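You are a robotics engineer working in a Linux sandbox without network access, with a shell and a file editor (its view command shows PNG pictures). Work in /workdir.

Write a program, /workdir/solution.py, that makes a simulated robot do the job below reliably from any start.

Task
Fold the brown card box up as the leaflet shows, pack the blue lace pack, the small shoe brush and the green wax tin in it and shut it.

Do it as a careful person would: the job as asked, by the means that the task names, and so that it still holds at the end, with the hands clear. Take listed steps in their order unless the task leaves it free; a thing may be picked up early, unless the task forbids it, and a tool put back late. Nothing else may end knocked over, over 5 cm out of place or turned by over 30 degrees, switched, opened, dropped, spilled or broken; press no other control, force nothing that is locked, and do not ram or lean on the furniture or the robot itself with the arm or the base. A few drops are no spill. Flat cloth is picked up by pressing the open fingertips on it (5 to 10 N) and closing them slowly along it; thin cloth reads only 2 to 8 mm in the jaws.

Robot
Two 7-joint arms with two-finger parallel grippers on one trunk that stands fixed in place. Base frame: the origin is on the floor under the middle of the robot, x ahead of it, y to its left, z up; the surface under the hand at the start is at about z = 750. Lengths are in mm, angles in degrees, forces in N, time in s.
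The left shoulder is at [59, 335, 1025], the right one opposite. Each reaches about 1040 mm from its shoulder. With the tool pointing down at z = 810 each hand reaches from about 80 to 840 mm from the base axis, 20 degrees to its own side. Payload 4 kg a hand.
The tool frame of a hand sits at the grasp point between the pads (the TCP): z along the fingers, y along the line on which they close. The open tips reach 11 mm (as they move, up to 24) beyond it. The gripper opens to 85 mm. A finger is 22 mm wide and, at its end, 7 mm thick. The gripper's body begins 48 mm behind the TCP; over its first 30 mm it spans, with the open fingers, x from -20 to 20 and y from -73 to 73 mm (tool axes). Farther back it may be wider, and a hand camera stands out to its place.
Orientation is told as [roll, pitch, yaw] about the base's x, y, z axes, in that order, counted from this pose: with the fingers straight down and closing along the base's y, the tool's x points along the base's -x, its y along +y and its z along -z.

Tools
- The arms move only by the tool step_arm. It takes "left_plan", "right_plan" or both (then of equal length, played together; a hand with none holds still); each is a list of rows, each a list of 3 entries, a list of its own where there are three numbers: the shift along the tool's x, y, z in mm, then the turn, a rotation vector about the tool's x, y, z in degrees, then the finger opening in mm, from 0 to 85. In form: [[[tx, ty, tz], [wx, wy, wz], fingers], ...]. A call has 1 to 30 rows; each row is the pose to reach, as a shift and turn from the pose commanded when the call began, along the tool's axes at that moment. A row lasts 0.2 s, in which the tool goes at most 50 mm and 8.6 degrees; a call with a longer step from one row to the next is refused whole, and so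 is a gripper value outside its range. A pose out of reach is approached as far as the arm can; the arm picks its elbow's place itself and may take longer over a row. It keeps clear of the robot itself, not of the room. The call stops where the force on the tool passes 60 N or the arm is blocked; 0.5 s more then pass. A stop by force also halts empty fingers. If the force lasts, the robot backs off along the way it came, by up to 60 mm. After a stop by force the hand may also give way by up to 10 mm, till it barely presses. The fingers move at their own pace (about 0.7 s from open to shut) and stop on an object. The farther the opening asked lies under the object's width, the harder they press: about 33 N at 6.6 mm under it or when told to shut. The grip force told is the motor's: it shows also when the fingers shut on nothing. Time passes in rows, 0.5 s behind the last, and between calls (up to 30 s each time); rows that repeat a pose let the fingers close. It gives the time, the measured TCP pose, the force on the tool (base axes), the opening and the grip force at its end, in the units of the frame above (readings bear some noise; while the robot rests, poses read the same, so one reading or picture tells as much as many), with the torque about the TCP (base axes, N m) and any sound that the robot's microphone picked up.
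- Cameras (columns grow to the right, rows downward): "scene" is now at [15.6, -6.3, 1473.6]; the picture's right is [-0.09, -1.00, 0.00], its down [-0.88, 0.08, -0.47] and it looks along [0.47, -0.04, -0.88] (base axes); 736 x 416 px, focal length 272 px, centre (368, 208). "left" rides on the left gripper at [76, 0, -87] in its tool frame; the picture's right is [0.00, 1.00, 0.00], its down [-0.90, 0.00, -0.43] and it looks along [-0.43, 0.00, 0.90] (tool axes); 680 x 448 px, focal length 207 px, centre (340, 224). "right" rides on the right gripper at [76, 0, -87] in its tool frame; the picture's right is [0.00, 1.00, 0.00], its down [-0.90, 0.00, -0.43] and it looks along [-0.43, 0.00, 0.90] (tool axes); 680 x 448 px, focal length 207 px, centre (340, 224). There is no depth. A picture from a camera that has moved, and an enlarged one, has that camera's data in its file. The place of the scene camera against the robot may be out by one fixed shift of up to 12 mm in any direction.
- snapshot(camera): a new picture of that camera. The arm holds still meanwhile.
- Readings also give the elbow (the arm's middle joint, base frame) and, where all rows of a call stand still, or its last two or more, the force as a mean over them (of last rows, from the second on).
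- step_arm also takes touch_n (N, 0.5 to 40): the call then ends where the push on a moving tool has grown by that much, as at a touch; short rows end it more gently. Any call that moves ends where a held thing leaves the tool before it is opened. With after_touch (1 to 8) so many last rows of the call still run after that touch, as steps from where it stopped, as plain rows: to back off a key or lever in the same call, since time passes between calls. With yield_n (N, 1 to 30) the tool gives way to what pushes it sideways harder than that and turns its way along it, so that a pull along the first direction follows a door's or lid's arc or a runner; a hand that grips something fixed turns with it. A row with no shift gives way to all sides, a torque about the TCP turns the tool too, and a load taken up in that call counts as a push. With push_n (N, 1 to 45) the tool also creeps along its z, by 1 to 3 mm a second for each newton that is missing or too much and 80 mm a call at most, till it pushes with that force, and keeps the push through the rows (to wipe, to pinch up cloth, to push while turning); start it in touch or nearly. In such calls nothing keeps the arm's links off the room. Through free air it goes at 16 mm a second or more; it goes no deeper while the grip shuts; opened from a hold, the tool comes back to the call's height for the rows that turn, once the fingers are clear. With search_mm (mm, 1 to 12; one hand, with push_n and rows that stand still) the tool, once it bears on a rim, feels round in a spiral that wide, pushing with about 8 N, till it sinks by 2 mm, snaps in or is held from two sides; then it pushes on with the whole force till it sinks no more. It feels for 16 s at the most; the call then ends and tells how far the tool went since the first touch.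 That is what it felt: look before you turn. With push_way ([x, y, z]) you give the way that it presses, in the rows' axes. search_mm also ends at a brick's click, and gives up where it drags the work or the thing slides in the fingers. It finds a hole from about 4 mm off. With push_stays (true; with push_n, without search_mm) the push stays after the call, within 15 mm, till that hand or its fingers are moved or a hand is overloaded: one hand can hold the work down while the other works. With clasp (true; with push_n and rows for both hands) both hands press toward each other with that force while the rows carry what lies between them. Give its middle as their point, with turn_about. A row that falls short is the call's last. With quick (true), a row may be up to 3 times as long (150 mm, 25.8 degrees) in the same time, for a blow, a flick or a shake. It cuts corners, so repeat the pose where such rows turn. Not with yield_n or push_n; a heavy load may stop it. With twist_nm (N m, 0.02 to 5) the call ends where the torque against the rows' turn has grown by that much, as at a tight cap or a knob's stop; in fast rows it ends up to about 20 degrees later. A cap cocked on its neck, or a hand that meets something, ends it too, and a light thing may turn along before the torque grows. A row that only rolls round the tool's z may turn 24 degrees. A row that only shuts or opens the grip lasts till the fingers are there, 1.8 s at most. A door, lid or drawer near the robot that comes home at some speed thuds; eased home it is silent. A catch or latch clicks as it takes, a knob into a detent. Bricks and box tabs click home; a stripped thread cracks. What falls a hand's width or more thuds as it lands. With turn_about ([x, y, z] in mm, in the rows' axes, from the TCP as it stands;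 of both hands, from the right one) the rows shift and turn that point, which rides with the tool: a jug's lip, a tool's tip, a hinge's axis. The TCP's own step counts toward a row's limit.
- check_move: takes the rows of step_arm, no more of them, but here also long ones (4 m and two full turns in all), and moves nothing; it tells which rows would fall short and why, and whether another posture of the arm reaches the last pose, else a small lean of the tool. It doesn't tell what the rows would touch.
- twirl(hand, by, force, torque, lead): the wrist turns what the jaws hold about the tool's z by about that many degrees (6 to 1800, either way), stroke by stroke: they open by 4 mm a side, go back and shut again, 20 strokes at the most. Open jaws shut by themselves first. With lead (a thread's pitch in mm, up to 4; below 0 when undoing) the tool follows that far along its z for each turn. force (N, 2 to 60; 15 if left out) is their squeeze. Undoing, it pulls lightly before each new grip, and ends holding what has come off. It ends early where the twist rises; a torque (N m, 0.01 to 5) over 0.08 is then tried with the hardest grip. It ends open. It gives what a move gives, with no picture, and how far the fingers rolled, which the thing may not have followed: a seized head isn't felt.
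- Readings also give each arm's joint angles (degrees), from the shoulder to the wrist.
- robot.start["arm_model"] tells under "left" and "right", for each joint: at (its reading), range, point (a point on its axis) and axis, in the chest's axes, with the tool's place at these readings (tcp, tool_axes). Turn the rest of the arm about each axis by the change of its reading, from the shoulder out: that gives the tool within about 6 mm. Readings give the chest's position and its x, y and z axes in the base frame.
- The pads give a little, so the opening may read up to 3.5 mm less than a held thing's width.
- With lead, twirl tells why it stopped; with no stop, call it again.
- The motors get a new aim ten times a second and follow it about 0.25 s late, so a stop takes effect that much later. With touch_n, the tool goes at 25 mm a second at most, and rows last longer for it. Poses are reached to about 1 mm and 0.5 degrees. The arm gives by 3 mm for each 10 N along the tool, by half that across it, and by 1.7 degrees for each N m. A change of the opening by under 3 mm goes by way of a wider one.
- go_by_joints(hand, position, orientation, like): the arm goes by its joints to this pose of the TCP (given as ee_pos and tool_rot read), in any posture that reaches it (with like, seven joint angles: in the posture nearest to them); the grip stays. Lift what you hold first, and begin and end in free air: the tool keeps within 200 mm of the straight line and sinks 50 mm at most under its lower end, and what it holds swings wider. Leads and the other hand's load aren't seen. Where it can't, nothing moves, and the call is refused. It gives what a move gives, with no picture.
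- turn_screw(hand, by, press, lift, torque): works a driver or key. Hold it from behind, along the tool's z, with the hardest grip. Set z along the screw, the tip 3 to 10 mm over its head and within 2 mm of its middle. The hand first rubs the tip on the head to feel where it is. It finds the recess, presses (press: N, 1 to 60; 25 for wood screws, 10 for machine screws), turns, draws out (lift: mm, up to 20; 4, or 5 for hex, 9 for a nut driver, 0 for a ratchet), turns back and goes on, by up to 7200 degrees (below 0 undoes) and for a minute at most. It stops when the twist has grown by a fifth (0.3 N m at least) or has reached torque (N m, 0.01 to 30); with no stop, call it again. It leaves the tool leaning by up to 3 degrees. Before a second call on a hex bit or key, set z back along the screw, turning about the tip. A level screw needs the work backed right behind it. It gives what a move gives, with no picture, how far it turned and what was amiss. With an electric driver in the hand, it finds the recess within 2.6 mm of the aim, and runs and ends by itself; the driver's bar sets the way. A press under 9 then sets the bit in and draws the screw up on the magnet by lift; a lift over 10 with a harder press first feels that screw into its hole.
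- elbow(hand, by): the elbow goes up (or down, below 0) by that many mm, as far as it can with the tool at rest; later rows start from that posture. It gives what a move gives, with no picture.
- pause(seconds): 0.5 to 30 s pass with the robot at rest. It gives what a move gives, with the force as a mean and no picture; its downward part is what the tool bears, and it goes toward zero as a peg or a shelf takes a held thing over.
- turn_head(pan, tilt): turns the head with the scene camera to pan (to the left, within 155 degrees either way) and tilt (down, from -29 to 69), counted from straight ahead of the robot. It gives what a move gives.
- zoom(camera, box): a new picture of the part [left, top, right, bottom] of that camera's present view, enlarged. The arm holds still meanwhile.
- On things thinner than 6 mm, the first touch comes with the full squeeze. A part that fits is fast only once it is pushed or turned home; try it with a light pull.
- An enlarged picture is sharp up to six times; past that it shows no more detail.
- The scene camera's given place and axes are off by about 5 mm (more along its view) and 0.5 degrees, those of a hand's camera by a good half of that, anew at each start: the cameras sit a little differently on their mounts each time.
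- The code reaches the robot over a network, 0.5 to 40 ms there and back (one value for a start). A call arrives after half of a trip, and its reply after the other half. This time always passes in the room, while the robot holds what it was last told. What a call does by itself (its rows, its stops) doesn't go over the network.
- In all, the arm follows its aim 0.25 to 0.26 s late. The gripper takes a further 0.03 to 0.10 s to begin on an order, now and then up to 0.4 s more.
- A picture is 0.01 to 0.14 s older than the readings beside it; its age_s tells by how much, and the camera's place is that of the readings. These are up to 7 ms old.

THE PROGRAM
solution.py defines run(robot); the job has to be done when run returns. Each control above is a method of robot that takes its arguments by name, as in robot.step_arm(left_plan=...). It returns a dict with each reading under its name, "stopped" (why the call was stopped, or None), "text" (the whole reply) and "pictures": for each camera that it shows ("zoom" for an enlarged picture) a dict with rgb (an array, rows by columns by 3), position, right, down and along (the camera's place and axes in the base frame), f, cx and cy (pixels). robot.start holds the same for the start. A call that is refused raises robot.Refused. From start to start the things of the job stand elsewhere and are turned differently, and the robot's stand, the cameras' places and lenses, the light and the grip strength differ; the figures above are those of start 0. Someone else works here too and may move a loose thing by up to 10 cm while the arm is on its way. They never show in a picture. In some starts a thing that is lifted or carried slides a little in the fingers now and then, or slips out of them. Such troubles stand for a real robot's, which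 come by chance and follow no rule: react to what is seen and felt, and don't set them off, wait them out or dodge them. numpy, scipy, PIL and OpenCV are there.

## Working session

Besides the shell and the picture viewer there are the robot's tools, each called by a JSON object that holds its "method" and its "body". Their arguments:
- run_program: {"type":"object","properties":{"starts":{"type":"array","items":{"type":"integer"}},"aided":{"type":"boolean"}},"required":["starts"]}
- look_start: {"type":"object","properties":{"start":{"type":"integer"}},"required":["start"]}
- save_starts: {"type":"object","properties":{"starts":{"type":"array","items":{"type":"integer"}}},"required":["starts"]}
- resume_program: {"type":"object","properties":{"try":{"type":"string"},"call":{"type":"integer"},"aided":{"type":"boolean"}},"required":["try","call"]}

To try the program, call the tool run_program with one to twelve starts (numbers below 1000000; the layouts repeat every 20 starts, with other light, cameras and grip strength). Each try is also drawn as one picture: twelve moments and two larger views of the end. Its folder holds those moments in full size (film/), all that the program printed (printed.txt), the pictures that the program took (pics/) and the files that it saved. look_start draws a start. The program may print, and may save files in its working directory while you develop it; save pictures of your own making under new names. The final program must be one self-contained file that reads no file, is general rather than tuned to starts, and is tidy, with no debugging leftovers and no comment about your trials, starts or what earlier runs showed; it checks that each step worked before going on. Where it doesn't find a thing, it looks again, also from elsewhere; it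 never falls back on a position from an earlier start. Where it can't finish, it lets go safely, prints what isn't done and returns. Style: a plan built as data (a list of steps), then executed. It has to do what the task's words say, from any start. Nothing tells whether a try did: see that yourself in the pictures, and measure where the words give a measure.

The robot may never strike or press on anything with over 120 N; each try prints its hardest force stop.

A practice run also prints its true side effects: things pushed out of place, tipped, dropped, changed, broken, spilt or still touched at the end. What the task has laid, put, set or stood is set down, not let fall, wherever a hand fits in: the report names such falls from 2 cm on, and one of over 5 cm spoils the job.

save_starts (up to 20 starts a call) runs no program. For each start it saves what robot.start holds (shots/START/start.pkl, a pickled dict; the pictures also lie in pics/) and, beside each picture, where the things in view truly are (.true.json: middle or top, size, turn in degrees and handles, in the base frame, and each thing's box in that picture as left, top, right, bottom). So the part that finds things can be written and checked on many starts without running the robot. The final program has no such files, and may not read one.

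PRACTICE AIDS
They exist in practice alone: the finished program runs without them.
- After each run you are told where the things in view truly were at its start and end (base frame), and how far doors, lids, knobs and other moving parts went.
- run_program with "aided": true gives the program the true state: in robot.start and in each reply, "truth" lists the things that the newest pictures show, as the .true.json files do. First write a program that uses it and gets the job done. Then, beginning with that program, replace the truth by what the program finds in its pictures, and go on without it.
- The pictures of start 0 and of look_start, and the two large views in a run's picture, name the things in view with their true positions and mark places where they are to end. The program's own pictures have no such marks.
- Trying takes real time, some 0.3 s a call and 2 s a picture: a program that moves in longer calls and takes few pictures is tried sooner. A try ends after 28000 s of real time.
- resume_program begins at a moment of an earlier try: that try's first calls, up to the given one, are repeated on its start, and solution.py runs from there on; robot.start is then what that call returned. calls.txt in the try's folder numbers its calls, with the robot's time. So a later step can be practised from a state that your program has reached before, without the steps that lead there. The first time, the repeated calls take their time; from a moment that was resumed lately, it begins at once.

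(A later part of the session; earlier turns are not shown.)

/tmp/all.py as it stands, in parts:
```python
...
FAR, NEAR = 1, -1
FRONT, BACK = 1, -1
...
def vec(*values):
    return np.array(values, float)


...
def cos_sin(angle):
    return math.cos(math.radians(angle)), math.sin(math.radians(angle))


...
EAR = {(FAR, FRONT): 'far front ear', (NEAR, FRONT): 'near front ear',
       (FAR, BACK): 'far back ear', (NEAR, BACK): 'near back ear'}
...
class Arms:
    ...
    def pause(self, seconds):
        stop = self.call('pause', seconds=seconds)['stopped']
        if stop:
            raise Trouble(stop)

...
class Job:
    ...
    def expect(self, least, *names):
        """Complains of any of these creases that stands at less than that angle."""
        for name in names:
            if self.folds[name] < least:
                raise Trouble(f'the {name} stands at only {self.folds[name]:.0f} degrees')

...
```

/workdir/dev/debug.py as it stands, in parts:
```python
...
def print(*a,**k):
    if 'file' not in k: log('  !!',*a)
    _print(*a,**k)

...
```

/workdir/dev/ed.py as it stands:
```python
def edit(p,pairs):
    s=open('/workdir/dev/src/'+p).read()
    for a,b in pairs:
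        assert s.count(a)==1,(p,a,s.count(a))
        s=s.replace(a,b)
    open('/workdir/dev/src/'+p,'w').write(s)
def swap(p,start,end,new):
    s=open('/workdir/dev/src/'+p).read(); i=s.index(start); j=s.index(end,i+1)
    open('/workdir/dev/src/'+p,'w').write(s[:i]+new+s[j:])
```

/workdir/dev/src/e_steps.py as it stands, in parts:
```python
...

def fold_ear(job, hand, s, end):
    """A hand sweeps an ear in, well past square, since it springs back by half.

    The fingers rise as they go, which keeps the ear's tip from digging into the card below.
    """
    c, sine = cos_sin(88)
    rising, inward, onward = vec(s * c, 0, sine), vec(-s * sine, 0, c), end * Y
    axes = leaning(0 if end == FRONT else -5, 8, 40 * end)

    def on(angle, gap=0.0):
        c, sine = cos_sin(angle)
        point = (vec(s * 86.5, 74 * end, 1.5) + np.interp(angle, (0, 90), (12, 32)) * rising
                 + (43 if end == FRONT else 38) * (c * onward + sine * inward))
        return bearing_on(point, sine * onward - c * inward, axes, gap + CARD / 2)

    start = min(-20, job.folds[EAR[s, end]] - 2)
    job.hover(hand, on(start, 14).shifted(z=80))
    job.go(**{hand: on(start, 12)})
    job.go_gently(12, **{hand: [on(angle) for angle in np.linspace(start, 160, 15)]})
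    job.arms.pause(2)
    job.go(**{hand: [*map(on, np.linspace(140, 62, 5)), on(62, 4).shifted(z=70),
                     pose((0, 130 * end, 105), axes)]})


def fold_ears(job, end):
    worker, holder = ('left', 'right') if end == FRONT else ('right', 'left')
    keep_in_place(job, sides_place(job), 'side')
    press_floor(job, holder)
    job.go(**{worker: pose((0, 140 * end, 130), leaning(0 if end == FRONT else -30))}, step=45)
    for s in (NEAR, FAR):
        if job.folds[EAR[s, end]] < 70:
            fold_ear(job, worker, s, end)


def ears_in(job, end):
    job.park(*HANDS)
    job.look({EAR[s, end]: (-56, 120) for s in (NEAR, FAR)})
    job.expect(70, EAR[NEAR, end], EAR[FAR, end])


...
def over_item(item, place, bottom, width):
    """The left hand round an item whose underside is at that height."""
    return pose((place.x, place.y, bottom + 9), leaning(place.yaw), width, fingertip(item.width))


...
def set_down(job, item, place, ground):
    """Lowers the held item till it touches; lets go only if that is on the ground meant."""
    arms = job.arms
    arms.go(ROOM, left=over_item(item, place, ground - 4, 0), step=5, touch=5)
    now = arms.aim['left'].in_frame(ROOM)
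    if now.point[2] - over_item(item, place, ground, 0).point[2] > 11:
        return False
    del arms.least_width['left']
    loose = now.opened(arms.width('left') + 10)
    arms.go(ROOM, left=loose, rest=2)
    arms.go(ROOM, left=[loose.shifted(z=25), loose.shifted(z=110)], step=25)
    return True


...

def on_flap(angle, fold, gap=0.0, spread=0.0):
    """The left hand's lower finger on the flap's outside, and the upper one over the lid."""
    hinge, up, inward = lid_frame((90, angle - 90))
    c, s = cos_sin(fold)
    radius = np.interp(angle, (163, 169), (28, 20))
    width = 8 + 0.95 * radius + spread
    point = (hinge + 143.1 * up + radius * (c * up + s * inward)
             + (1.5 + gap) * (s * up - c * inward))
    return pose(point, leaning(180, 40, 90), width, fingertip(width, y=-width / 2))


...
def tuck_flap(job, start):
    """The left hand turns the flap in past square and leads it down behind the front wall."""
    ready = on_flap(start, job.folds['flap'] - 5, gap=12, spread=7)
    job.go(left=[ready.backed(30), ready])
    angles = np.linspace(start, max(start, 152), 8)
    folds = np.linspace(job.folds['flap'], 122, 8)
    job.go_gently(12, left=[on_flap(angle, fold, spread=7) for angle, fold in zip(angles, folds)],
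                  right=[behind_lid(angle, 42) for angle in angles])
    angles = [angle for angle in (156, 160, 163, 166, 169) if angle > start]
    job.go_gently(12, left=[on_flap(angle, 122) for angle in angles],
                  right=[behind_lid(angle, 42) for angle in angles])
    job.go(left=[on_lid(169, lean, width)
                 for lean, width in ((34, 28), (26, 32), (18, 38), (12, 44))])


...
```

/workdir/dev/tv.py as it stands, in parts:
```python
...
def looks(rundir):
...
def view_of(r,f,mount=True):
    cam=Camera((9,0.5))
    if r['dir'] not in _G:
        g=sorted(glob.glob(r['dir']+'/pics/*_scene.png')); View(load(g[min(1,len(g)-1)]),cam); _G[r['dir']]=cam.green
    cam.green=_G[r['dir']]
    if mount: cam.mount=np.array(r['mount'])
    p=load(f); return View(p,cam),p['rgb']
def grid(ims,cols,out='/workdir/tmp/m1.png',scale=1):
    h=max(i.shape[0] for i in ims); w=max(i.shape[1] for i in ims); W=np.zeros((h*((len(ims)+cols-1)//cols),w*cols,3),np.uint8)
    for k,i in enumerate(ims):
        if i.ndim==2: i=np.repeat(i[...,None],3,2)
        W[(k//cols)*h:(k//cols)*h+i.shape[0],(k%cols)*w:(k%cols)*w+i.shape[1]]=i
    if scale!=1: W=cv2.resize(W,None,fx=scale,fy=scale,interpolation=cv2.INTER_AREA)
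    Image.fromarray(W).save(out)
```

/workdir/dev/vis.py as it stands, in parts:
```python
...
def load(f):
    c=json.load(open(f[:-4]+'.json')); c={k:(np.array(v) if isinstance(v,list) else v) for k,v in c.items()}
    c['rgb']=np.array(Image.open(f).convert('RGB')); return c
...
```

View /workdir/runs/039_start171/film/10_495s.png

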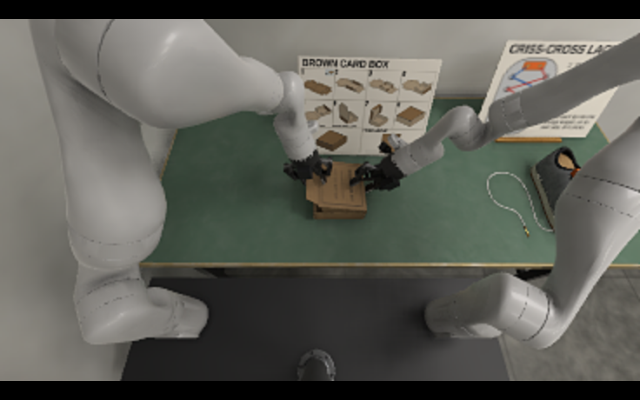

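{"method": "resume_program", "body": {"try": "039_start161", "call": 246, "aided": true}}

```text
start 161: the program ran to its end; ended at 472 s after 51 calls; force stops 0; side effects: kit box lid is still touched; kit box flap is still touched; picture: runs/040_start161/film.png
truly, at the start (base frame, mm): brown card box middle [466.0, -100.0, 751.0], turned 150.0 degrees; blue lace pack middle [318.0, 229.0, 759.0], turned -52.0 degrees; brown card box inside top [466.0, -101.0, 753.0], turned 150.0 degrees; small shoe brush middle [498.0, 230.0, 760.0], turned 121.0 degrees; green wax tin middle [478.0, 127.0, 760.0], turned 99.0 degrees; brown card box back wall middle [417.0, -187.0, 751.0], turned to -0.0 degrees (shut 90.0, open 0.0); brown card box right side middle [370.0, -45.0, 751.0], turned to -0.0 degrees (shut 90.0, open 0.0); brown card box front wall middle [516.0, -12.0, 751.0], turned to -0.0 degrees (shut 90.0, open 0.0); brown card box left side middle [563.0, -155.0, 751.0], turned to 0.0 degrees (shut 90.0, open 0.0); brown card box right back ear middle [321.0, -132.0, 751.0], turned to 0.0 degrees (shut 90.0, open 0.0); brown card box wall top middle [530.0, 11.0, 751.0], turned to -0.0 degrees (shut 90.0, open 0.0); brown card box right front ear middle [421.0, 44.0, 751.0], turned to -0.0 degrees (shut 90.0, open 0.0); brown card box left back ear middle [513.0, -242.0, 751.0], turned to 0.0 degrees (shut 90.0, open 0.0); brown card box inner wall middle [543.0, 35.0, 751.0], turned to 0.0 degrees (shut 90.0, open 0.0); brown card box left front ear middle [613.0, -66.0, 751.0], turned to -0.0 degrees (shut 90.0, open 0.0); brown card box lid middle [369.0, -270.0, 751.0], turned to 0.0 degrees (shut 90.0, open 0.0)
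truly, at the end (base frame, mm): brown card box middle [434.0, -64.0, 751.0], turned -179.0 degrees; blue lace pack middle [412.0, -39.0, 762.0], turned 1.0 degrees; brown card box lid flap middle [433.0, -8.0, 811.0], turned to 118.0 degrees (shut 90.0, open 0.0); brown card box back wall middle [436.0, -141.0, 776.0], turned to 88.1 degrees (shut 90.0, open 0.0); brown card box wall top middle [433.0, 10.0, 800.0], turned to 85.7 degrees (shut 90.0, open 0.0); brown card box inner wall middle [433.0, 6.0, 776.0], turned to 93.4 degrees (shut 90.0, open 0.0); brown card box front wall middle [433.0, 13.0, 776.0], turned to 89.4 degrees (shut 90.0, open 0.0); brown card box lid middle [434.0, -72.0, 815.0], turned to 79.7 degrees (shut 90.0, open 0.0); brown card box right back ear middle [376.0, -138.0, 776.0], turned to 89.4 degrees (shut 90.0, open 0.0); brown card box left back ear middle [495.0, -136.0, 776.0], turned to 89.4 degrees (shut 90.0, open 0.0); brown card box right front ear middle [376.0, 9.0, 776.0], turned to 89.6 degrees (shut 90.0, open 0.0); brown card box left front ear middle [491.0, 11.0, 776.0], turned to 89.6 degrees (shut 90.0, open 0.0); brown card box right lid wing middle [353.0, -66.0, 797.0], turned to 92.6 degrees (shut 90.0, open 0.0); brown card box left lid wing middle [515.0, -64.0, 798.0], turned to 95.0 degrees (shut 90.0, open 0.0); brown card box right side middle [347.0, -65.0, 776.0], turned to 89.0 degrees (shut 90.0, open 0.0); brown card box left side middle [521.0, -62.0, 776.0], turned to 89.0 degrees (shut 90.0, open 0.0)
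truly, parts that move: brown card box back wall turns from 90 (shut) to 0 (open) degrees: -0 at the start, -0.8 to 90.5 on the way, 88.1 at the end; brown card box right side turns from 90 (shut) to 0 (open) degrees: -0 at the start, -0 to 147.3 on the way, 89 at the end; brown card box front wall turns from 90 (shut) to 0 (open) degrees: -0 at the start, -0 to 90.8 on the way, 89.4 at the end; brown card box left side turns from 90 (shut) to 0 (open) degrees: 0 at the start, 0 to 149.8 on the way, 89 at the end; brown card box right back ear turns from 90 (shut) to 0 (open) degrees: 0 at the start, -30.2 to 150.9 on the way, 89.4 at the end; brown card box wall top turns from 90 (shut) to 0 (open) degrees: -0 at the start, -0 to 96.2 on the way, 85.7 at the end; brown card box right front ear turns from 90 (shut) to 0 (open) degrees: -0 at the start, -30.2 to 155.4 on the way, 89.6 at the end; brown card box left back ear turns from 90 (shut) to 0 (open) degrees: 0 at the start, -40.5 to 149.4 on the way, 89.4 at the end
```

```bash
cd /workdir/runs/040_start161; cut -c1-200 log.txt | tail -24
```

```text
   #254 bring_lid_over t=455 R[-1 -26 135] F[-0 -1 0] w54.5 e308 
   #255 bring_lid_over t=456 R[-1 -68 65] F[-0 -2 2] w54.7 e308 
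   #256 go_gently t=458 R[-1 -57 53] F[-1 -5 2] w53.6 e308 
   #257 bring_lid_over t=460 L[-0 121 136] F[-1 0 0] w0.0 e332 
   #258 tuck_flap t=461 L[-0 56 152] F[-0 0 0] w41.2 e290 
ready BW=90.5 LID=48.3 FL=53.0 box [1.1 3.6 -0.6] edge [32 143] tip [70 135] lower r 37.3 gap 2.3 upper gap 11.7
   #262 go_gently t=463 L[1 52 130] F[0 1 1] w41.6 R[-1 -55 53] F[0 -1 0] w54.2 e290 
145/62 BW=90.5 LID=50.6 FL=76.6 box [1.1 3.6 -0.6] edge [35 139] tip [66 115] lower r 36.3 gap -0.0 upper gap 4.4
   #266 go_gently t=464 L[1 49 117] F[-0 1 2] w41.6 R[-1 -55 52] F[1 -1 -0] w54.2 e285 
147/82 BW=89.3 LID=55.0 FL=86.9 box [1.1 3.6 -0.6] edge [39 133] tip [64 102] lower r 36.2 gap -0.7 upper gap 2.7
   #270 go_gently t=465 L[1 43 107] F[1 3 0] w41.6 R[-1 -54 52] F[-1 -2 4] w54.2 e281 
150/102 BW=89.0 LID=57.6 FL=99.3 box [1.1 2.6 -0.6] edge [42 128] tip [58 92] lower r 36.6 gap -1.4 upper gap 2.3
   #274 go_gently t=466 L[1 35 100] F[0 3 -1] w42.0 R[-1 -54 51] F[-0 -2 4] w54.2 e278 
152/122 BW=89.4 LID=59.0 FL=114.2 box [1.1 2.6 0.4] edge [45 124] tip [50 86] lower r 36.8 gap -1.5 upper gap 4.8
   #278 tuck_flap t=467 L[1 39 90] F[1 2 -1] w35.4 R[-0 -54 48] F[-1 -1 4] w54.2 e281 
156 BW=88.6 LID=64.4 FL=115.5 box [1.1 2.6 0.4] edge [50 114] tip [51 75] lower r 35.0 gap -2.0 upper gap -0.2
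   #282 tuck_flap t=469 L[1 42 81] F[-1 3 1] w37.7 R[0 -53 46] F[1 -1 -0] w54.2 e282 
160 BW=87.9 LID=70.4 FL=111.4 box [2.0 1.6 0.4] edge [55 102] tip [55 63] lower r 32.6 gap -1.2 upper gap 1.3
   #286 tuck_flap t=470 L[1 42 73] F[-0 3 1] w34.6 R[0 -53 45] F[-1 -4 1] w54.2 e282 
163 BW=87.3 LID=74.7 FL=113.9 box [2.0 1.6 0.4] edge [57 93] tip [53 55] lower r 30.8 gap -1.0 upper gap -0.6
   #290 tuck_flap t=471 L[0 45 68] F[1 0 1] w30.9 R[1 -52 43] F[1 0 0] w53.9 e285 
166 BW=89.6 LID=75.6 FL=118.5 box [1.0 1.6 0.4] edge [62 86] tip [52 48] lower r 27.8 gap -1.2 upper gap -0.8
   #294 tuck_flap t=472 L[-0 49 65] F[0 1 1] w28.1 R[0 -51 41] F[-0 1 1] w53.9 e291 
169 BW=88.1 LID=79.7 FL=118.0 box [0.1 4.6 0.4] edge [62 79] tip [51 42] lower r 24.0 gap -1.0 upper gap -0.6
```

```bash
cd /workdir/dev; python3 - <<'E'
exec(open('ed.py').read())
edit('e_steps.py',[("def on_flap(angle, fold, gap=0.0, spread=0.0):","def on_flap(angle, fold, width, gap=0.0):"),
("""    radius = np.interp(angle, (163, 169), (28, 20))
    width = 8 + 0.95 * radius + spread
""","""    radius = np.interp(angle, (152, 163, 169), (19, 26, 20))
"""),
("on_flap(start, job.folds['flap'] - 5, gap=12, spread=7)","on_flap(start, job.folds['flap'] - 5, 35, gap=14)"),
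("on_flap(angle, fold, spread=7) for","on_flap(angle, fold, 35) for"),
("[on_flap(angle, 122) for angle in angles]","[on_flap(angle, 122, 31 if angle < 169 else 27) for angle in angles]")])
E
grep -A26 "== raise the back" ../runs/039_start166/log.txt | cut -c1-170;  grep -A14 "== raise the back" ../runs/039_start165/log.txt | cut -c1-170; ls ../runs/039_start166/film
```

```text
== raise the back wall #128
   #129 grip_wall t=257 L[-9 71 69] F[-0 1 -0] w29.7 e91 
   #130 grip_wall t=260 L[-5 74 14] F[-1 -0 -1] w9.4 e67 
   #131 bring_box t=261 L[-2 123 14] F[-1 0 7] w9.2 e96 
  @132 look a0.99 0.2s box[430 -71 -0] err[-0.2 1.5 0.0] | 
   #133 park t=262 L[-5 75 14] F[-0 -1 7] w9.2 R[0 -220 262] F[0 -0 0] w0.2 e96 
   #134 take_stance t=266 L[-5 75 14] F[-1 1 5] w9.2 R[-0 -290 245] F[0 -0 0] w0.2 e96 [-72 40 -65 95 -4 75 12]
   #135 raise_back t=268 L[-5 75 14] F[0 -0 5] w9.2 R[-3 -326 72] F[0 0 -1] w0.2 e96 
   #136 raise_back t=269 L[-5 77 14] F[-1 0 2] w9.2 R[2 -318 6] F[-0 -0 -0] w0.2 e123 
   #137 raise_back t=273 L[-3 75 14] F[-1 0 10] w9.5 R[4 -32 206] F[0 0 0] w0.2 e94 
   #139 raise_back t=278 L[-2 75 14] F[-2 1 10] w9.4 R[2 -249 228] F[-0 -0 0] w0.2 e94 
   #140 park t=279 L[-2 75 14] F[-2 1 9] w9.4 R[4 -291 249] F[1 2 -0] w0.2 e94 
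  @141 look a0.98 0.4s box[433 -68 0] err[-0.1 -1.0 -0.2] | BW=17/5
  !! Trying to raise the back wall: the back wall stands at only 17 degrees.
   #142 let_go t=281 L[-3 74 30] F[-0 -0 1] w19.1 e104 
   #143 let_go t=282 L[-3 75 136] F[-1 0 -0] w19.1 e140 
   #144 park t=283 L[0 241 174] F[-1 -1 1] w0.1 R[-1 -288 243] F[-0 1 0] w0.2 e273 
   #145 grip_wall t=285 L[-6 77 64] F[-0 -1 0] w30.2 e108 
   #146 grip_wall t=288 L[-5 72 11] F[-0 -1 -1] w9.3 e88 
   #147 raise_back t=290 L[-5 71 11] F[1 0 0] w9.3 R[2 -327 72] F[-1 0 -1] w0.2 e88 
   #148 raise_back t=291 L[-4 73 12] F[1 0 -0] w9.3 R[-4 -319 6] F[0 -1 -1] w0.2 e116 
   #149 raise_back t=295 L[-3 70 10] F[0 2 9] w9.3 R[-3 -30 205] F[-0 0 0] w0.2 e88 
   #151 raise_back t=300 L[-3 70 10] F[-0 1 10] w9.3 R[-3 -252 228] F[1 1 1] w0.2 e88 
   #152 park t=300 L[-3 70 10] F[-2 1 7] w9.3 R[-1 -291 247] F[0 0 -1] w0.2 e88 
  @153 look a0.97 0.5s box[436 -70 -0] err[-0.7 -1.6 0.1] | BW=17/5
  !! Trying to raise the back wall: the back wall stands at only 17 degrees.
   #154 let_go t=302 L[-4 70 24] F[1 1 -0] w19.0 e94 
== raise the back wall #128
   #129 grip_wall t=237 L[-7 74 65] F[-0 -1 0] w30.0 e76 
   #130 grip_wall t=240 L[-5 74 13] F[0 -1 1] w9.7 e60 
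   #131 bring_box t=242 L[-7 149 13] F[-0 0 1] w9.2 e97 
  @132 look a0.99 0.2s box[430 -70 0] err[1.2 1.4 -0.3] | 
   #133 park t=243 L[-4 75 13] F[1 0 -0] w9.2 R[-1 -222 261] F[0 -0 -0] w0.0 e97 
   #134 take_stance t=247 L[-4 75 13] F[-1 -0 1] w9.2 R[0 -290 245] F[0 -1 -0] w0.0 e97 [-72 40 -64 94 -4 75 12]
   #135 raise_back t=248 L[-4 75 13] F[-0 -0 -0] w9.2 R[-2 -326 75] F[0 0 0] w0.0 e97 
   #136 raise_back t=249 L[-5 74 15] F[-0 -0 -1] w9.2 R[1 -319 6] F[0 -1 0] w0.0 e126 
   #137 raise_back t=253 L[-5 73 13] F[0 1 7] w9.2 R[2 -30 202] F[-2 -1 0] w0.0 e100 
   #139 raise_back t=258 L[-5 72 13] F[-0 1 10] w9.6 R[2 -252 223] F[0 1 -0] w0.0 e100 
   #140 park t=259 L[-5 72 13] F[0 0 7] w9.6 R[2 -290 243] F[-1 -0 -0] w0.0 e100 
  @141 look a0.99 0.4s box[430 -74 0] err[1.2 1.5 -0.5] | BW=40/40
== ok: raise the back wall t=259 elbow 126 force 10 L [54 43 20 98 -20 42 -25] R [-72 41 -66 94 -3 75 11]
== fold the far wing in #141
00_0s.png
01_21s.png
02_45s.png
03_65s.png
04_84s.png
05_105s.png
06_136s.png
07_169s.png
08_201s.png
09_241s.png
10_300s.png
11_349s.png
```

```bash
cd /workdir/dev; cat > /tmp/t4.py <<'E'
exec(open('/workdir/dev/tv.py').read())
ims=[]
for r,f in looks('/workdir/runs/039_start166'):
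    if r['n'] in (128,132,141,153):
        v,rgb=view_of(r,f); ims.append(rgb); print(r['n'],{k:round(x,1) for k,x in r['true'].items()})
grid(ims,2)
E
python3 /tmp/t4.py; grep -B32 "== raise the back" ../runs/039_start166/log.txt | cut -c1-150 | head -34
```

```text
128 {'far back ear': 81.8, 'near back ear': 85.8, 'far front ear': 89.6, 'near front ear': 89.6, 'front wall': 89.4, 'wall top': 86.5, 'inner wall': 92.6, 'lid': 0.0, 'flap': 0.0, 'far wing': 0.6, 'near wing': 0.2}
132 {'back wall': -0.2, 'far side': 89.2, 'near side': 89.7, 'far back ear': 81.8, 'near back ear': 85.8, 'far front ear': 89.6, 'near front ear': 89.6, 'front wall': 89.5, 'wall top': 86.5, 'inner wall': 94.1, 'lid': 0.2}
141 {'back wall': 4.7, 'far side': 89.0, 'near side': 89.7, 'far back ear': 81.9, 'near back ear': 85.8, 'far front ear': 89.6, 'near front ear': 89.6, 'front wall': 89.6, 'wall top': 86.5, 'inner wall': 94.1, 'flap': 1.3}
153 {'back wall': 4.7, 'far side': 89.0, 'near side': 89.7, 'far back ear': 81.9, 'near back ear': 85.7, 'far front ear': 89.6, 'near front ear': 89.6, 'front wall': 89.6, 'wall top': 85.6, 'inner wall': 94.9, 'flap': 1.3}
== ok: fold the back ears in t=207 elbow 371 force 19 L [-13 24 -42 106 3 49 134] R [-67 25 -74 98 9 73 82]
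== roll the front wall over into its slots #100
   #101 take_stance t=216 L[0 240 170] F[0 -0 -0] w0.0 e281 [25 18 8 107 -21 52 -3]
  @102 look a1.00 0.2s box[425 -119 -1] err[-0.6 1.0 -0.2] | 
   #103 grip_side t=218 R[97 -54 63] F[1 0 -1] w34.1 e281 
   #104 grip_side t=220 R[88 -38 18] F[0 -0 -0] w34.1 e281 
   #105 grip_side t=221 R[88 -38 18] F[-0 -0 -1] w2.8 e281 
   #106 raise_front t=223 L[51 217 93] F[-0 0 -0] w0.0 R[88 -38 18] F[-0 -0 0] w2.8 e358 
   #107 raise_front t=225 L[49 192 6] F[-0 0 -0] w0.0 R[87 -41 38] F[0 0 0] w2.8 e369 
   #108 raise_front t=228 L[49 99 86] F[0 2 -0] w0.0 R[88 -38 17] F[-1 -1 9] w2.8 e300 
   #109 start_roll t=230 L[20 72 79] F[-2 3 2] w18.9 R[88 -38 17] F[-1 -1 9] w2.8 e238 
   #110 start_roll t=231 L[12 56 42] F[1 1 4] w48.6 R[87 -38 17] F[-2 -2 11] w3.4 e180 
   #111 finish_roll t=233 L[-0 63 16] F[-0 1 5] w31.7 R[87 -38 18] F[-3 -2 10] w3.4 e63 
   #112 finish_roll t=234 L[0 66 13] F[-1 4 7] w23.6 R[87 -38 18] F[-3 -1 11] w3.4 e68 
   #113 finish_roll t=236 L[0 67 13] F[-0 3 7] w22.5 R[87 -38 18] F[-2 -2 10] w3.4 e69 
   #114 finish_roll t=236 L[0 68 14] F[1 1 7] w20.5 R[88 -38 18] F[-3 -2 11] w3.4 e70 
   #115 finish_roll t=237 L[0 68 14] F[-1 0 7] w19.6 R[88 -38 18] F[-2 -1 10] w3.4 e70 
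   #116 finish_roll t=238 L[0 69 14] F[0 1 7] w17.9 R[88 -38 18] F[-2 -2 11] w3.4 e71 
   #117 finish_roll t=240 L[0 72 14] F[-0 6 9] w11.3 R[88 -38 18] F[-1 -3 11] w3.4 e81 
   #118 finish_roll t=241 L[1 72 14] F[1 -1 5] w12.4 R[87 -38 18] F[-2 -2 10] w3.4 e93 
   #119 finish_roll t=242 L[1 71 14] F[2 -2 5] w14.8 R[87 -38 18] F[-2 -2 10] w3.4 e112 
   #120 finish_roll t=243 L[1 73 13] F[-1 8 9] w9.6 R[87 -38 18] F[-1 -4 10] w3.4 e64 
   #121 finish_roll t=244 L[-1 72 9] F[0 -0 -0] w26.4 R[88 -38 18] F[-2 -2 10] w3.4 e63 
   #122 finish_roll t=246 L[-1 73 75] F[1 -0 -0] w26.4 R[88 -38 18] F[-2 -2 10] w3.4 e89 
   #123 press_tabs t=247 L[-1 70 67] F[1 1 -1] w0.0 R[88 -38 18] F[-2 -2 12] w3.4 e84 
     heard: click, click
   #124 press_tabs t=249 L[-2 70 50] F[-5 4 19] w0.0 R[88 -38 18] F[-0 -2 10] w3.4 e81 
   #125 press_tabs t=250 L[-1 71 68] F[0 1 0] w0.0 R[88 -38 18] F[-1 -2 10] w3.4 e88 
   #126 leave_side t=253 R[88 -71 86] F[-1 0 -0] w19.6 e87 
   #127 park t=255 L[-0 240 169] F[1 -0 1] w0.0 R[-0 -225 257] F[0 -1 1] w0.2 e259 
  @128 look a1.00 0.3s box[426 -119 -1] err[-0.1 1.1 -0.4] | 
== ok: roll the front wall over into its slots t=255 elbow 369 force 20 L [34 19 21 108 -27 54 2] R [-67 26 -72 98 10 72 82]
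== raise the back wall #128
```

View /workdir/tmp/m1.png

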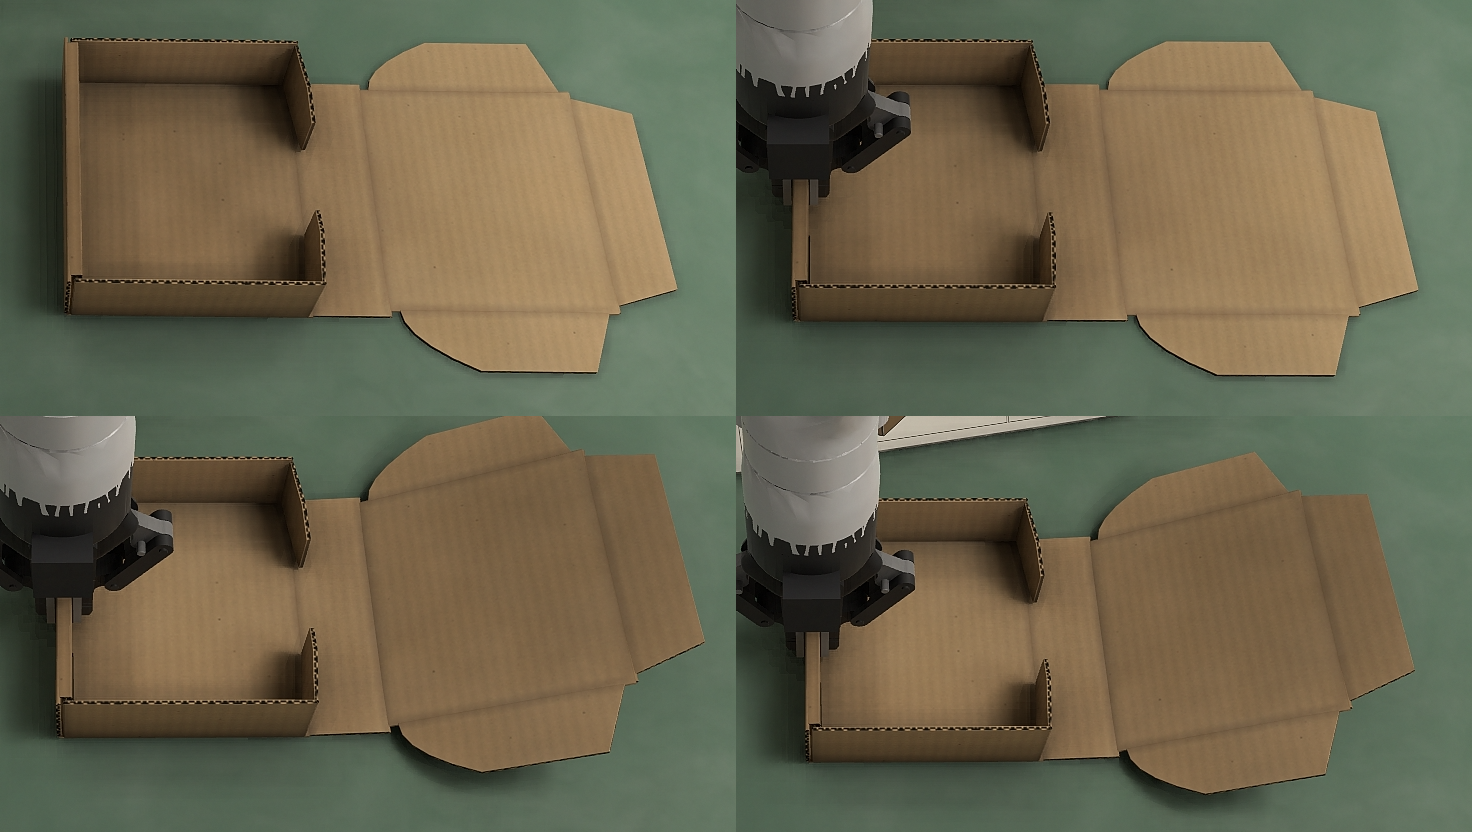

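```bash
cd /workdir/runs; python3 - <<'E'
import json,glob
for d in sorted(glob.glob('03[579]_start*')):
    st={}
    for f in sorted(glob.glob(d+'/state_*.json')):
        s=json.load(open(f)); st[s['step']]=s['n']
    if 'raise the back wall' not in st: continue
    L={int(f[-8:-5]):json.load(open(f)) for f in glob.glob(d+'/look_*.json')}
    a=L.get(st['roll the front wall over into its slots']); b=L.get(st['raise the back wall']); c=L.get(st.get('fold the far wing in',0))
    e=[n for n in L if st['fold the front ears in']<n<=st['fold the back ears in']]; e=L[max(e)]
    g=lambda r,k:('%.0f/%.0f'%(r['folds'][k],r['true'].get(k,-1)) if r else '-')
    print(d,'front',g(e,'far front ear'),g(e,'near front ear'),'back',g(a,'far back ear'),g(a,'near back ear'),'sides',g(a,'far side'),g(a,'near side'),'later',g(b,'far back ear'),g(b,'near back ear'),'BW',g(c,'back wall'),g(c,'lid'))
E
grep -A22 "== fold the back ears" 039_start166/log.txt | cut -c1-150
```

```text
035_start141 front 92/85 90/89 back 88/87 86/86 sides 84/-1 90/-1 later 88/87 86/86 BW 36/40 7/-1
035_start142 front 84/84 90/90 back 86/86 86/87 sides 84/-1 90/-1 later 86/85 86/87 BW 37/41 7/-1
035_start143 front 82/84 92/91 back 86/85 86/86 sides 84/-1 90/-1 later 86/85 86/86 BW 38/42 8/-1
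035_start145 front 92/84 90/90 back 86/84 88/87 sides 84/-1 90/-1 later 86/84 88/87 BW 37/42 7/-1
035_start146 front 92/82 90/91 back 88/86 88/87 sides 86/-1 92/-1 later 88/86 88/87 BW 41/40 3/-1
035_start147 front 84/85 94/93 back 86/85 88/88 sides 84/-1 90/-1 later 86/85 88/88 BW - -
035_start148 front 86/86 90/90 back 86/86 88/88 sides 84/-1 90/-1 later 86/86 88/88 BW 36/40 8/-1
035_start149 front 92/84 90/90 back 88/86 88/87 sides 84/-1 90/-1 later 88/86 88/87 BW 36/41 8/-1
035_start150 front 92/87 88/88 back 88/87 86/86 sides 84/-1 92/-1 later 88/87 86/86 BW 36/40 7/-1
035_start151 front 92/80 94/93 back 88/87 86/86 sides 84/-1 92/-1 later 88/87 86/86 BW 40/40 3/-1
037_start152 front 88/89 90/90 back 86/85 92/90 sides 86/-1 92/-1 later 86/85 92/90 BW 39/39 3/-1
037_start153 front 88/88 92/92 back 88/87 88/87 sides 84/-1 92/-1 later 88/87 88/86 BW 39/39 3/-1
037_start154 front 82/84 92/92 back 90/87 88/88 sides 84/-1 92/-1 later 90/87 88/88 BW 40/40 3/-1
037_start155 front 86/87 90/91 back 88/86 88/87 sides 86/-1 90/-1 later 88/86 88/87 BW 40/39 3/-1
037_start156 front 86/88 90/90 back 90/87 90/89 sides 86/-1 90/-1 later 90/87 90/89 BW 39/39 3/-1
037_start157 front 88/89 90/89 back 86/84 90/89 sides 86/-1 92/-1 later 86/84 90/89 BW 38/38 3/-1
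037_start158 front 84/85 90/89 back 90/88 90/89 sides 88/-1 90/-1 later 90/88 90/89 BW 39/39 3/-1
037_start159 front 84/86 88/88 back 88/85 92/-1 sides 86/-1 88/-1 later 88/-1 92/89 BW 39/39 3/-1
037_start160 front 86/87 92/92 back 86/84 90/89 sides 86/-1 92/-1 later 86/84 90/89 BW 39/40 3/-1
037_start164 front 88/88 88/89 back 88/87 88/-1 sides 84/-1 92/-1 later 88/-1 88/87 BW 38/38 3/-1
037_start167 front 90/92 88/88 back 90/87 88/87 sides 86/-1 88/-1 later 90/87 88/87 BW 40/39 3/-1
037_start170 front 88/88 88/89 back 90/88 88/86 sides 86/-1 90/-1 later 90/88 88/86 BW 40/40 3/-1
039_start161 front 84/86 86/86 back 84/83 84/84 sides 86/-1 86/-1 later 84/83 84/84 BW 38/39 3/-1
039_start162 front 84/85 88/87 back 84/84 84/85 sides 84/-1 90/-1 later 84/84 84/85 BW 40/40 3/-1
039_start163 front 82/83 88/87 back 84/85 84/86 sides 84/-1 90/-1 later 84/85 84/86 BW 40/39 3/-1
039_start165 front 84/86 86/86 back 84/84 86/87 sides 84/-1 90/-1 later 84/84 86/87 BW 40/40 3/-1
039_start166 front 84/86 84/86 back 84/82 86/86 sides 86/-1 88/-1 later 84/82 86/86 BW - -
039_start168 front 84/86 88/87 back 86/85 82/84 sides 86/-1 90/-1 later 86/-1 82/-1 BW 39/39 3/-1
039_start169 front 88/88 86/86 back 84/84 86/86 sides 86/-1 90/-1 later 84/84 86/86 BW 40/40 3/-1
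039_start171 front 86/87 88/87 back 88/86 84/85 sides 86/-1 92/-1 later 88/86 84/85 BW 37/38 3/-1
039_start172 front 82/84 88/88 back 84/84 86/85 sides 84/-1 92/-1 later 84/84 86/85 BW 40/39 3/-1
039_start173 front 84/85 90/88 back 82/82 82/84 sides 86/-1 88/-1 later 82/82 82/84 BW 39/39 3/-1
039_start174 front 84/86 86/87 back 84/83 84/85 sides 84/-1 90/-1 later 84/83 84/85 BW 39/39 3/-1
039_start187 front 84/86 90/88 back 82/83 86/87 sides 84/-1 92/-1 later 82/83 86/87 BW 38/38 3/-1
== fold the back ears in #83
  @84 look a0.96 0.2s box[424 -119 -1] err[-0.3 0.9 -0.2] | 
   #85 press_floor t=172 L[-1 49 10] F[-1 0 -0] w0.0 e220 
   #86 press_floor t=173 L[-1 49 3] F[-3 4 18] w0.0 e216 
   #87 fold_ears t=175 L[-0 49 3] F[-3 3 18] w0.0 R[2 -140 130] F[-0 0 -0] w0.2 e216 
   #88 fold_ear t=177 L[-0 49 3] F[-4 4 18] w0.0 R[-125 -96 95] F[0 1 0] w0.2 e216 
   #89 fold_ear t=178 L[-0 49 3] F[-3 4 18] w0.0 R[-127 -100 12] F[1 -0 -0] w0.2 e216 
   #90 go_gently t=184 L[-0 48 3] F[-4 4 18] w0.0 R[-64 -44 32] F[1 -1 1] w0.2 e218 
   #92 fold_ear t=189 L[-0 48 3] F[-3 4 18] w0.0 R[-1 -131 103] F[-0 -1 -0] w0.2 e216 
   #93 fold_ear t=191 L[-0 48 3] F[-3 3 18] w0.0 R[130 -97 88] F[-1 1 -0] w0.2 e215 
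   #94 fold_ear t=192 L[-0 48 3] F[-3 3 18] w0.0 R[122 -99 14] F[1 -0 1] w0.2 e215 
   #95 go_gently t=198 L[0 48 3] F[-2 3 18] w0.0 R[56 -45 34] F[0 -1 0] w0.2 e215 
   #97 fold_ear t=203 L[0 48 3] F[-3 2 19] w0.0 R[-4 -131 108] F[0 0 -0] w0.2 e216 
   #98 leave_floor t=205 L[1 50 102] F[-1 0 0] w0.0 e252 
   #99 park t=207 L[-1 239 171] F[0 -0 0] w0.0 R[-5 -221 264] F[-0 -0 -0] w0.2 e371 
  @100 look a1.00 0.8s box[425 -119 -1] err[-0.5 0.8 -0.2] | EbF=84/82 EbN=86/86
== ok: fold the back ears in t=207 elbow 371 force 19 L [-13 24 -42 106 3 49 134] R [-67 25 -74 98 9 73 82]
== roll the front wall over into its slots #100
   #101 take_stance t=216 L[0 240 170] F[0 -0 -0] w0.0 e281 [25 18 8 107 -21 52 -3]
  @102 look a1.00 0.2s box[425 -119 -1] err[-0.6 1.0 -0.2] | 
   #103 grip_side t=218 R[97 -54 63] F[1 0 -1] w34.1 e281 
   #104 grip_side t=220 R[88 -38 18] F[0 -0 -0] w34.1 e281 
   #105 grip_side t=221 R[88 -38 18] F[-0 -0 -1] w2.8 e281 
```

```bash
cd /workdir/dev; python3 - <<'E'
exec(open('ed.py').read())
edit('e_steps.py',[("""def fold_ear(job, hand, s, end):
""","""Sweep = namedtuple('Sweep', 'radius heights angle seconds enough')
SWEEPS = {FRONT: Sweep(43, (12, 32, 32), 160, 2, 70), BACK: Sweep(38, (12, 24, 14), 164, 4, 86)}


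def fold_ear(job, hand, s, end):
"""),
("""    c, sine = cos_sin(88)
    rising, inward""","""    sweep = SWEEPS[end]
    c, sine = cos_sin(88)
    rising, inward"""),
("""        point = (vec(s * 86.5, 74 * end, 1.5) + np.interp(angle, (0, 90), (12, 32)) * rising
                 + (43 if end == FRONT else 38) * (c * onward + sine * inward))
""","""        point = (vec(s * 86.5, 74 * end, 1.5) + sweep.radius * (c * onward + sine * inward)
                 + np.interp(angle, (0, 90, 150), sweep.heights) * rising)
"""),
("""np.linspace(start, 160, 15)]})
    job.arms.pause(2)""","""np.linspace(start, sweep.angle, 15)]})
    job.arms.pause(sweep.seconds)"""),
("if job.folds[EAR[s, end]] < 70:","if job.folds[EAR[s, end]] < SWEEPS[end].enough:"),
("job.expect(70, EAR[NEAR, end], EAR[FAR, end])","job.expect(SWEEPS[end].enough, EAR[NEAR, end], EAR[FAR, end])")])
E
cd ../runs; grep -A34 "== pack the green" 039_start168/log.txt | cut -c1-140;  grep -A16 "== pack the green" 039_start172/log.txt | cut -c1-140;  grep -A16 "== pack the green" 039_start187/log.txt | cut -c1-140; grep -A24 "== pack the blue" 039_start174/log.txt | cut -c1-140
```

```text
== pack the green wax tin #228
   #229 seek t=421 L[-23 430 249] F[1 -0 0] w0.0 e304 
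  @230 look a1.00 0.3s box[430 -82 0] err[0.9 0.1 -0.5] | 
     item blue  g0 s0.61 [414 -60 0] [-4 -2 12 1]
     item small g0 s0.45 [668 24 16] [-260 -142 13 -15]
     item green g0 s0.87 [257 78 0] [0 1 10 -0]
   #232 pick_up t=424 L[-170 158 105] F[0 -1 0] w78.0 e213 
     item green g0 s0.81 [257 77 0] [0 2 10 -0]
   #234 pick_up t=425 L[-173 159 35] F[0 0 0] w78.0 e159 
   #235 pick_up t=427 L[-172 162 6] F[-0 -1 1] w78.0 e142 
   #236 pick_up t=428 L[-172 162 6] F[0 -0 0] w51.6 e142 
   #237 pack t=432 L[40 2 68] F[0 -0 -1] w51.6 e78 
     stopped: stopped in row 13 (left hand): the force on the tool changed by as much as was asked; the commanded pose now l
   #238 set_down t=435 L[44 2 20] F[1 -0 0] w50.8 e66 
   #239 pack t=439 L[-171 160 35] F[0 0 0] w50.7 e159 
     stopped: stopped in row 6 (left hand): the force on the tool changed by as much as was asked; the commanded pose now li
   #240 set_down t=440 L[-172 160 16] F[-0 -0 -2] w50.7 e145 
   #241 set_down t=442 L[-172 161 16] F[0 0 -0] w60.0 e147 
   #242 set_down t=443 L[-173 161 129] F[-1 1 -1] w60.0 e239 
  !! Trying to pack the green wax tin: the green wax tin met something on the way into the box.
   #243 let_go t=445 L[-173 160 143] F[0 0 -1] w70.4 e246 
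   #244 let_go t=446 L[-171 162 247] F[0 0 -0] w70.4 e308 
   #245 park t=448 L[-0 237 165] F[0 1 -0] w0.0 R[-1 -290 245] F[1 -0 -0] w0.0 e261 
   #246 misplaced t=450 L[-25 434 250] F[-0 0 -0] w0.0 e314 
  @247 look a1.00 0.2s box[430 -82 1] err[1.2 0.2 -0.5] | 
     item green g3 s0.00 [412 -70 0] [-159 149 10 -0]
  !! Trying to pack the green wax tin: not in place in the box: green wax tin.
   #249 park t=452 L[2 238 173] F[-1 1 0] w0.0 R[-0 -289 245] F[0 0 -0] w0.0 e262 
   #250 seek t=454 L[-27 436 249] F[0 -0 1] w0.0 e313 
  @251 look a1.00 0.3s box[430 -82 1] err[1.2 0.2 -0.5] | 
     item blue  g0 s0.62 [412 -60 0] [-4 -2 12 0]
     item small g0 s0.45 [668 24 16] [-260 -142 13 -15]
     item green g0 s0.87 [253 78 0] [0 1 10 -0]
   #253 pick_up t=458 L[-179 168 101] F[1 -0 -1] w78.7 e231 
     item green g0 s0.79 [253 77 0] [0 2 10 -0]
== pack the green wax tin #229
   #230 seek t=425 L[-30 423 248] F[0 -0 0] w0.0 e280 
  @231 look a1.00 0.3s box[432 -72 0] err[-0.1 -0.6 -0.2] | 
     item blue  g0 s0.71 [414 -50 2] [-3 0 12 -2]
     item small g0 s0.41 [722 -12 30] [-315 -94 13 -30]
     item green g0 s0.94 [519 277 0] [-1 -1 10 0]
   #233 pick_up t=427 L[89 347 107] F[1 -0 -1] w78.3 e178 
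     item green g0 s0.86 [518 277 0] [0 -1 10 0]
   #235 pick_up t=429 L[87 349 34] F[-1 -0 -0] w78.3 e172 
   #236 pick_up t=431 L[87 350 3] F[0 -0 -0] w78.3 e172 
   #237 pick_up t=433 L[87 350 3] F[-0 0 -0] w0.1 e172 
  !! Trying to pack the green wax tin: the green wax tin is not between the fingers.
   #238 let_go t=436 L[86 348 18] F[-1 0 0] w9.7 e172 
   #239 let_go t=437 L[84 349 123] F[-0 -1 0] w9.7 e184 
   #240 park t=439 L[-0 239 170] F[-1 -0 -0] w0.0 R[-0 -290 245] F[-0 -0 -0] w0.1 e218 
   #241 misplaced t=440 L[-32 424 250] F[-1 -0 0] w0.0 e289 
  @242 look a1.00 0.2s box[432 -72 0] err[-0.0 -0.6 -0.2] | 
== pack the green wax tin #235
   #236 seek t=449 L[-34 424 250] F[1 1 0] w0.2 e320 
  @237 look a1.00 0.3s box[433 -72 -0] err[0.3 -1.9 0.1] | 
     item blue  g0 s0.73 [412 -52 2] [-3 1 12 -1]
     item small g0 s0.33 [382 -10 18] [23 -98 13 -18]
     item green g0 s0.95 [629 87 0] [0 -1 10 0]
   #239 pick_up t=453 L[196 158 105] F[1 -0 1] w78.0 e164 
     item green g0 s0.82 [631 85 0] [-2 1 10 0]
   #241 pick_up t=454 L[195 159 38] F[-1 -1 1] w78.0 e152 
   #242 pick_up t=456 L[197 158 6] F[-0 -0 -1] w78.0 e150 
   #243 pick_up t=458 L[197 158 6] F[-1 0 -1] w0.0 e151 
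  !! Trying to pack the green wax tin: the green wax tin is not between the fingers.
   #244 let_go t=459 L[198 159 22] F[0 0 -0] w10.0 e152 
   #245 let_go t=460 L[197 160 127] F[-0 -0 1] w10.0 e169 
   #246 park t=463 L[1 241 172] F[0 -1 -0] w0.0 R[0 -290 245] F[0 1 -1] w0.0 e287 
   #247 misplaced t=464 L[-30 423 249] F[-0 -1 1] w0.0 e321 
  @248 look a1.00 0.4s box[433 -72 -0] err[0.3 -2.0 0.1] | 
== pack the blue lace pack #198
   #199 leave_wall t=397 L[-7 74 81] F[-0 1 0] w27.7 e120 
   #200 seek t=400 L[-29 422 253] F[-0 0 1] w0.1 e313 
  @201 look a1.00 0.3s box[431 -72 0] err[1.0 -0.9 -0.2] | 
     item blue  g0 s0.63 [462 254 20] [-1 -2 9 0]
     item small g0 s1.16 [484 340 -42] [1 0 10 -1]
     item green g0 s0.87 [589 132 0] [-1 0 10 0]
   #203 pick_up t=403 L[32 327 109] F[-1 0 0] w66.3 e226 
     item blue  g0 s0.73 [463 251 22] [-2 1 9 -2]
   #205 pick_up t=404 L[32 323 37] F[-0 1 -0] w66.3 e210 
     stopped: stopped in row 6 (left hand): the force on the tool changed by as much as was asked; the commanded pose now li
   #206 pick_up t=406 L[33 322 12] F[1 1 1] w66.3 e208 
  !! Trying to pack the blue lace pack: the fingers met something on the way down to the blue lace pack.
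   #207 let_go t=408 L[33 323 26] F[-0 -0 -0] w76.4 e208 
   #208 let_go t=409 L[34 323 131] F[-0 0 0] w76.4 e229 
   #209 park t=411 L[0 240 170] F[0 1 -0] w0.0 R[0 -291 245] F[-1 1 -0] w0.0 e272 
   #210 misplaced t=413 L[-30 422 248] F[0 -0 0] w0.0 e314 
  @211 look a1.00 0.3s box[431 -72 0] err[1.1 -0.9 -0.3] | 
     item blue  g3 s0.00 [366 -132 86] [93 329 9 -71]
  !! Trying to pack the blue lace pack: not in place in the box: blue lace pack.
   #213 park t=416 L[1 242 170] F[1 0 0] w0.0 R[1 -290 245] F[0 -1 -0] w0.0 e272 
   #214 seek t=418 L[-29 421 250] F[0 -1 -1] w0.0 e315 
  @215 look a1.00 0.3s box[431 -72 0] err[1.1 -0.9 -0.3] | 
     item blue  g0 s0.65 [460 198 14] [-1 -1 9 1]
     item small g0 s1.16 [484 340 -42] [1 0 10 -1]
```

```bash
cd /workdir/dev; python3 - <<'E'
exec(open('ed.py').read())
edit('e_steps.py',[("over_item(item, place, ground, 0).point[2] > 11:","over_item(item, place, ground, 0).point[2] > 14:")])
E
./build.sh debug.py; python3 dry2.py 0 2>&1 | tail -3 | cut -c1-220; rm -rf src_039; cp -r src src_041
```

```text
1899 ../solution.py
  File "<string>", line 324, in ears_in
  File "<string>", line 124, in expect
Trouble: the near back ear stands at only 85 degrees
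```

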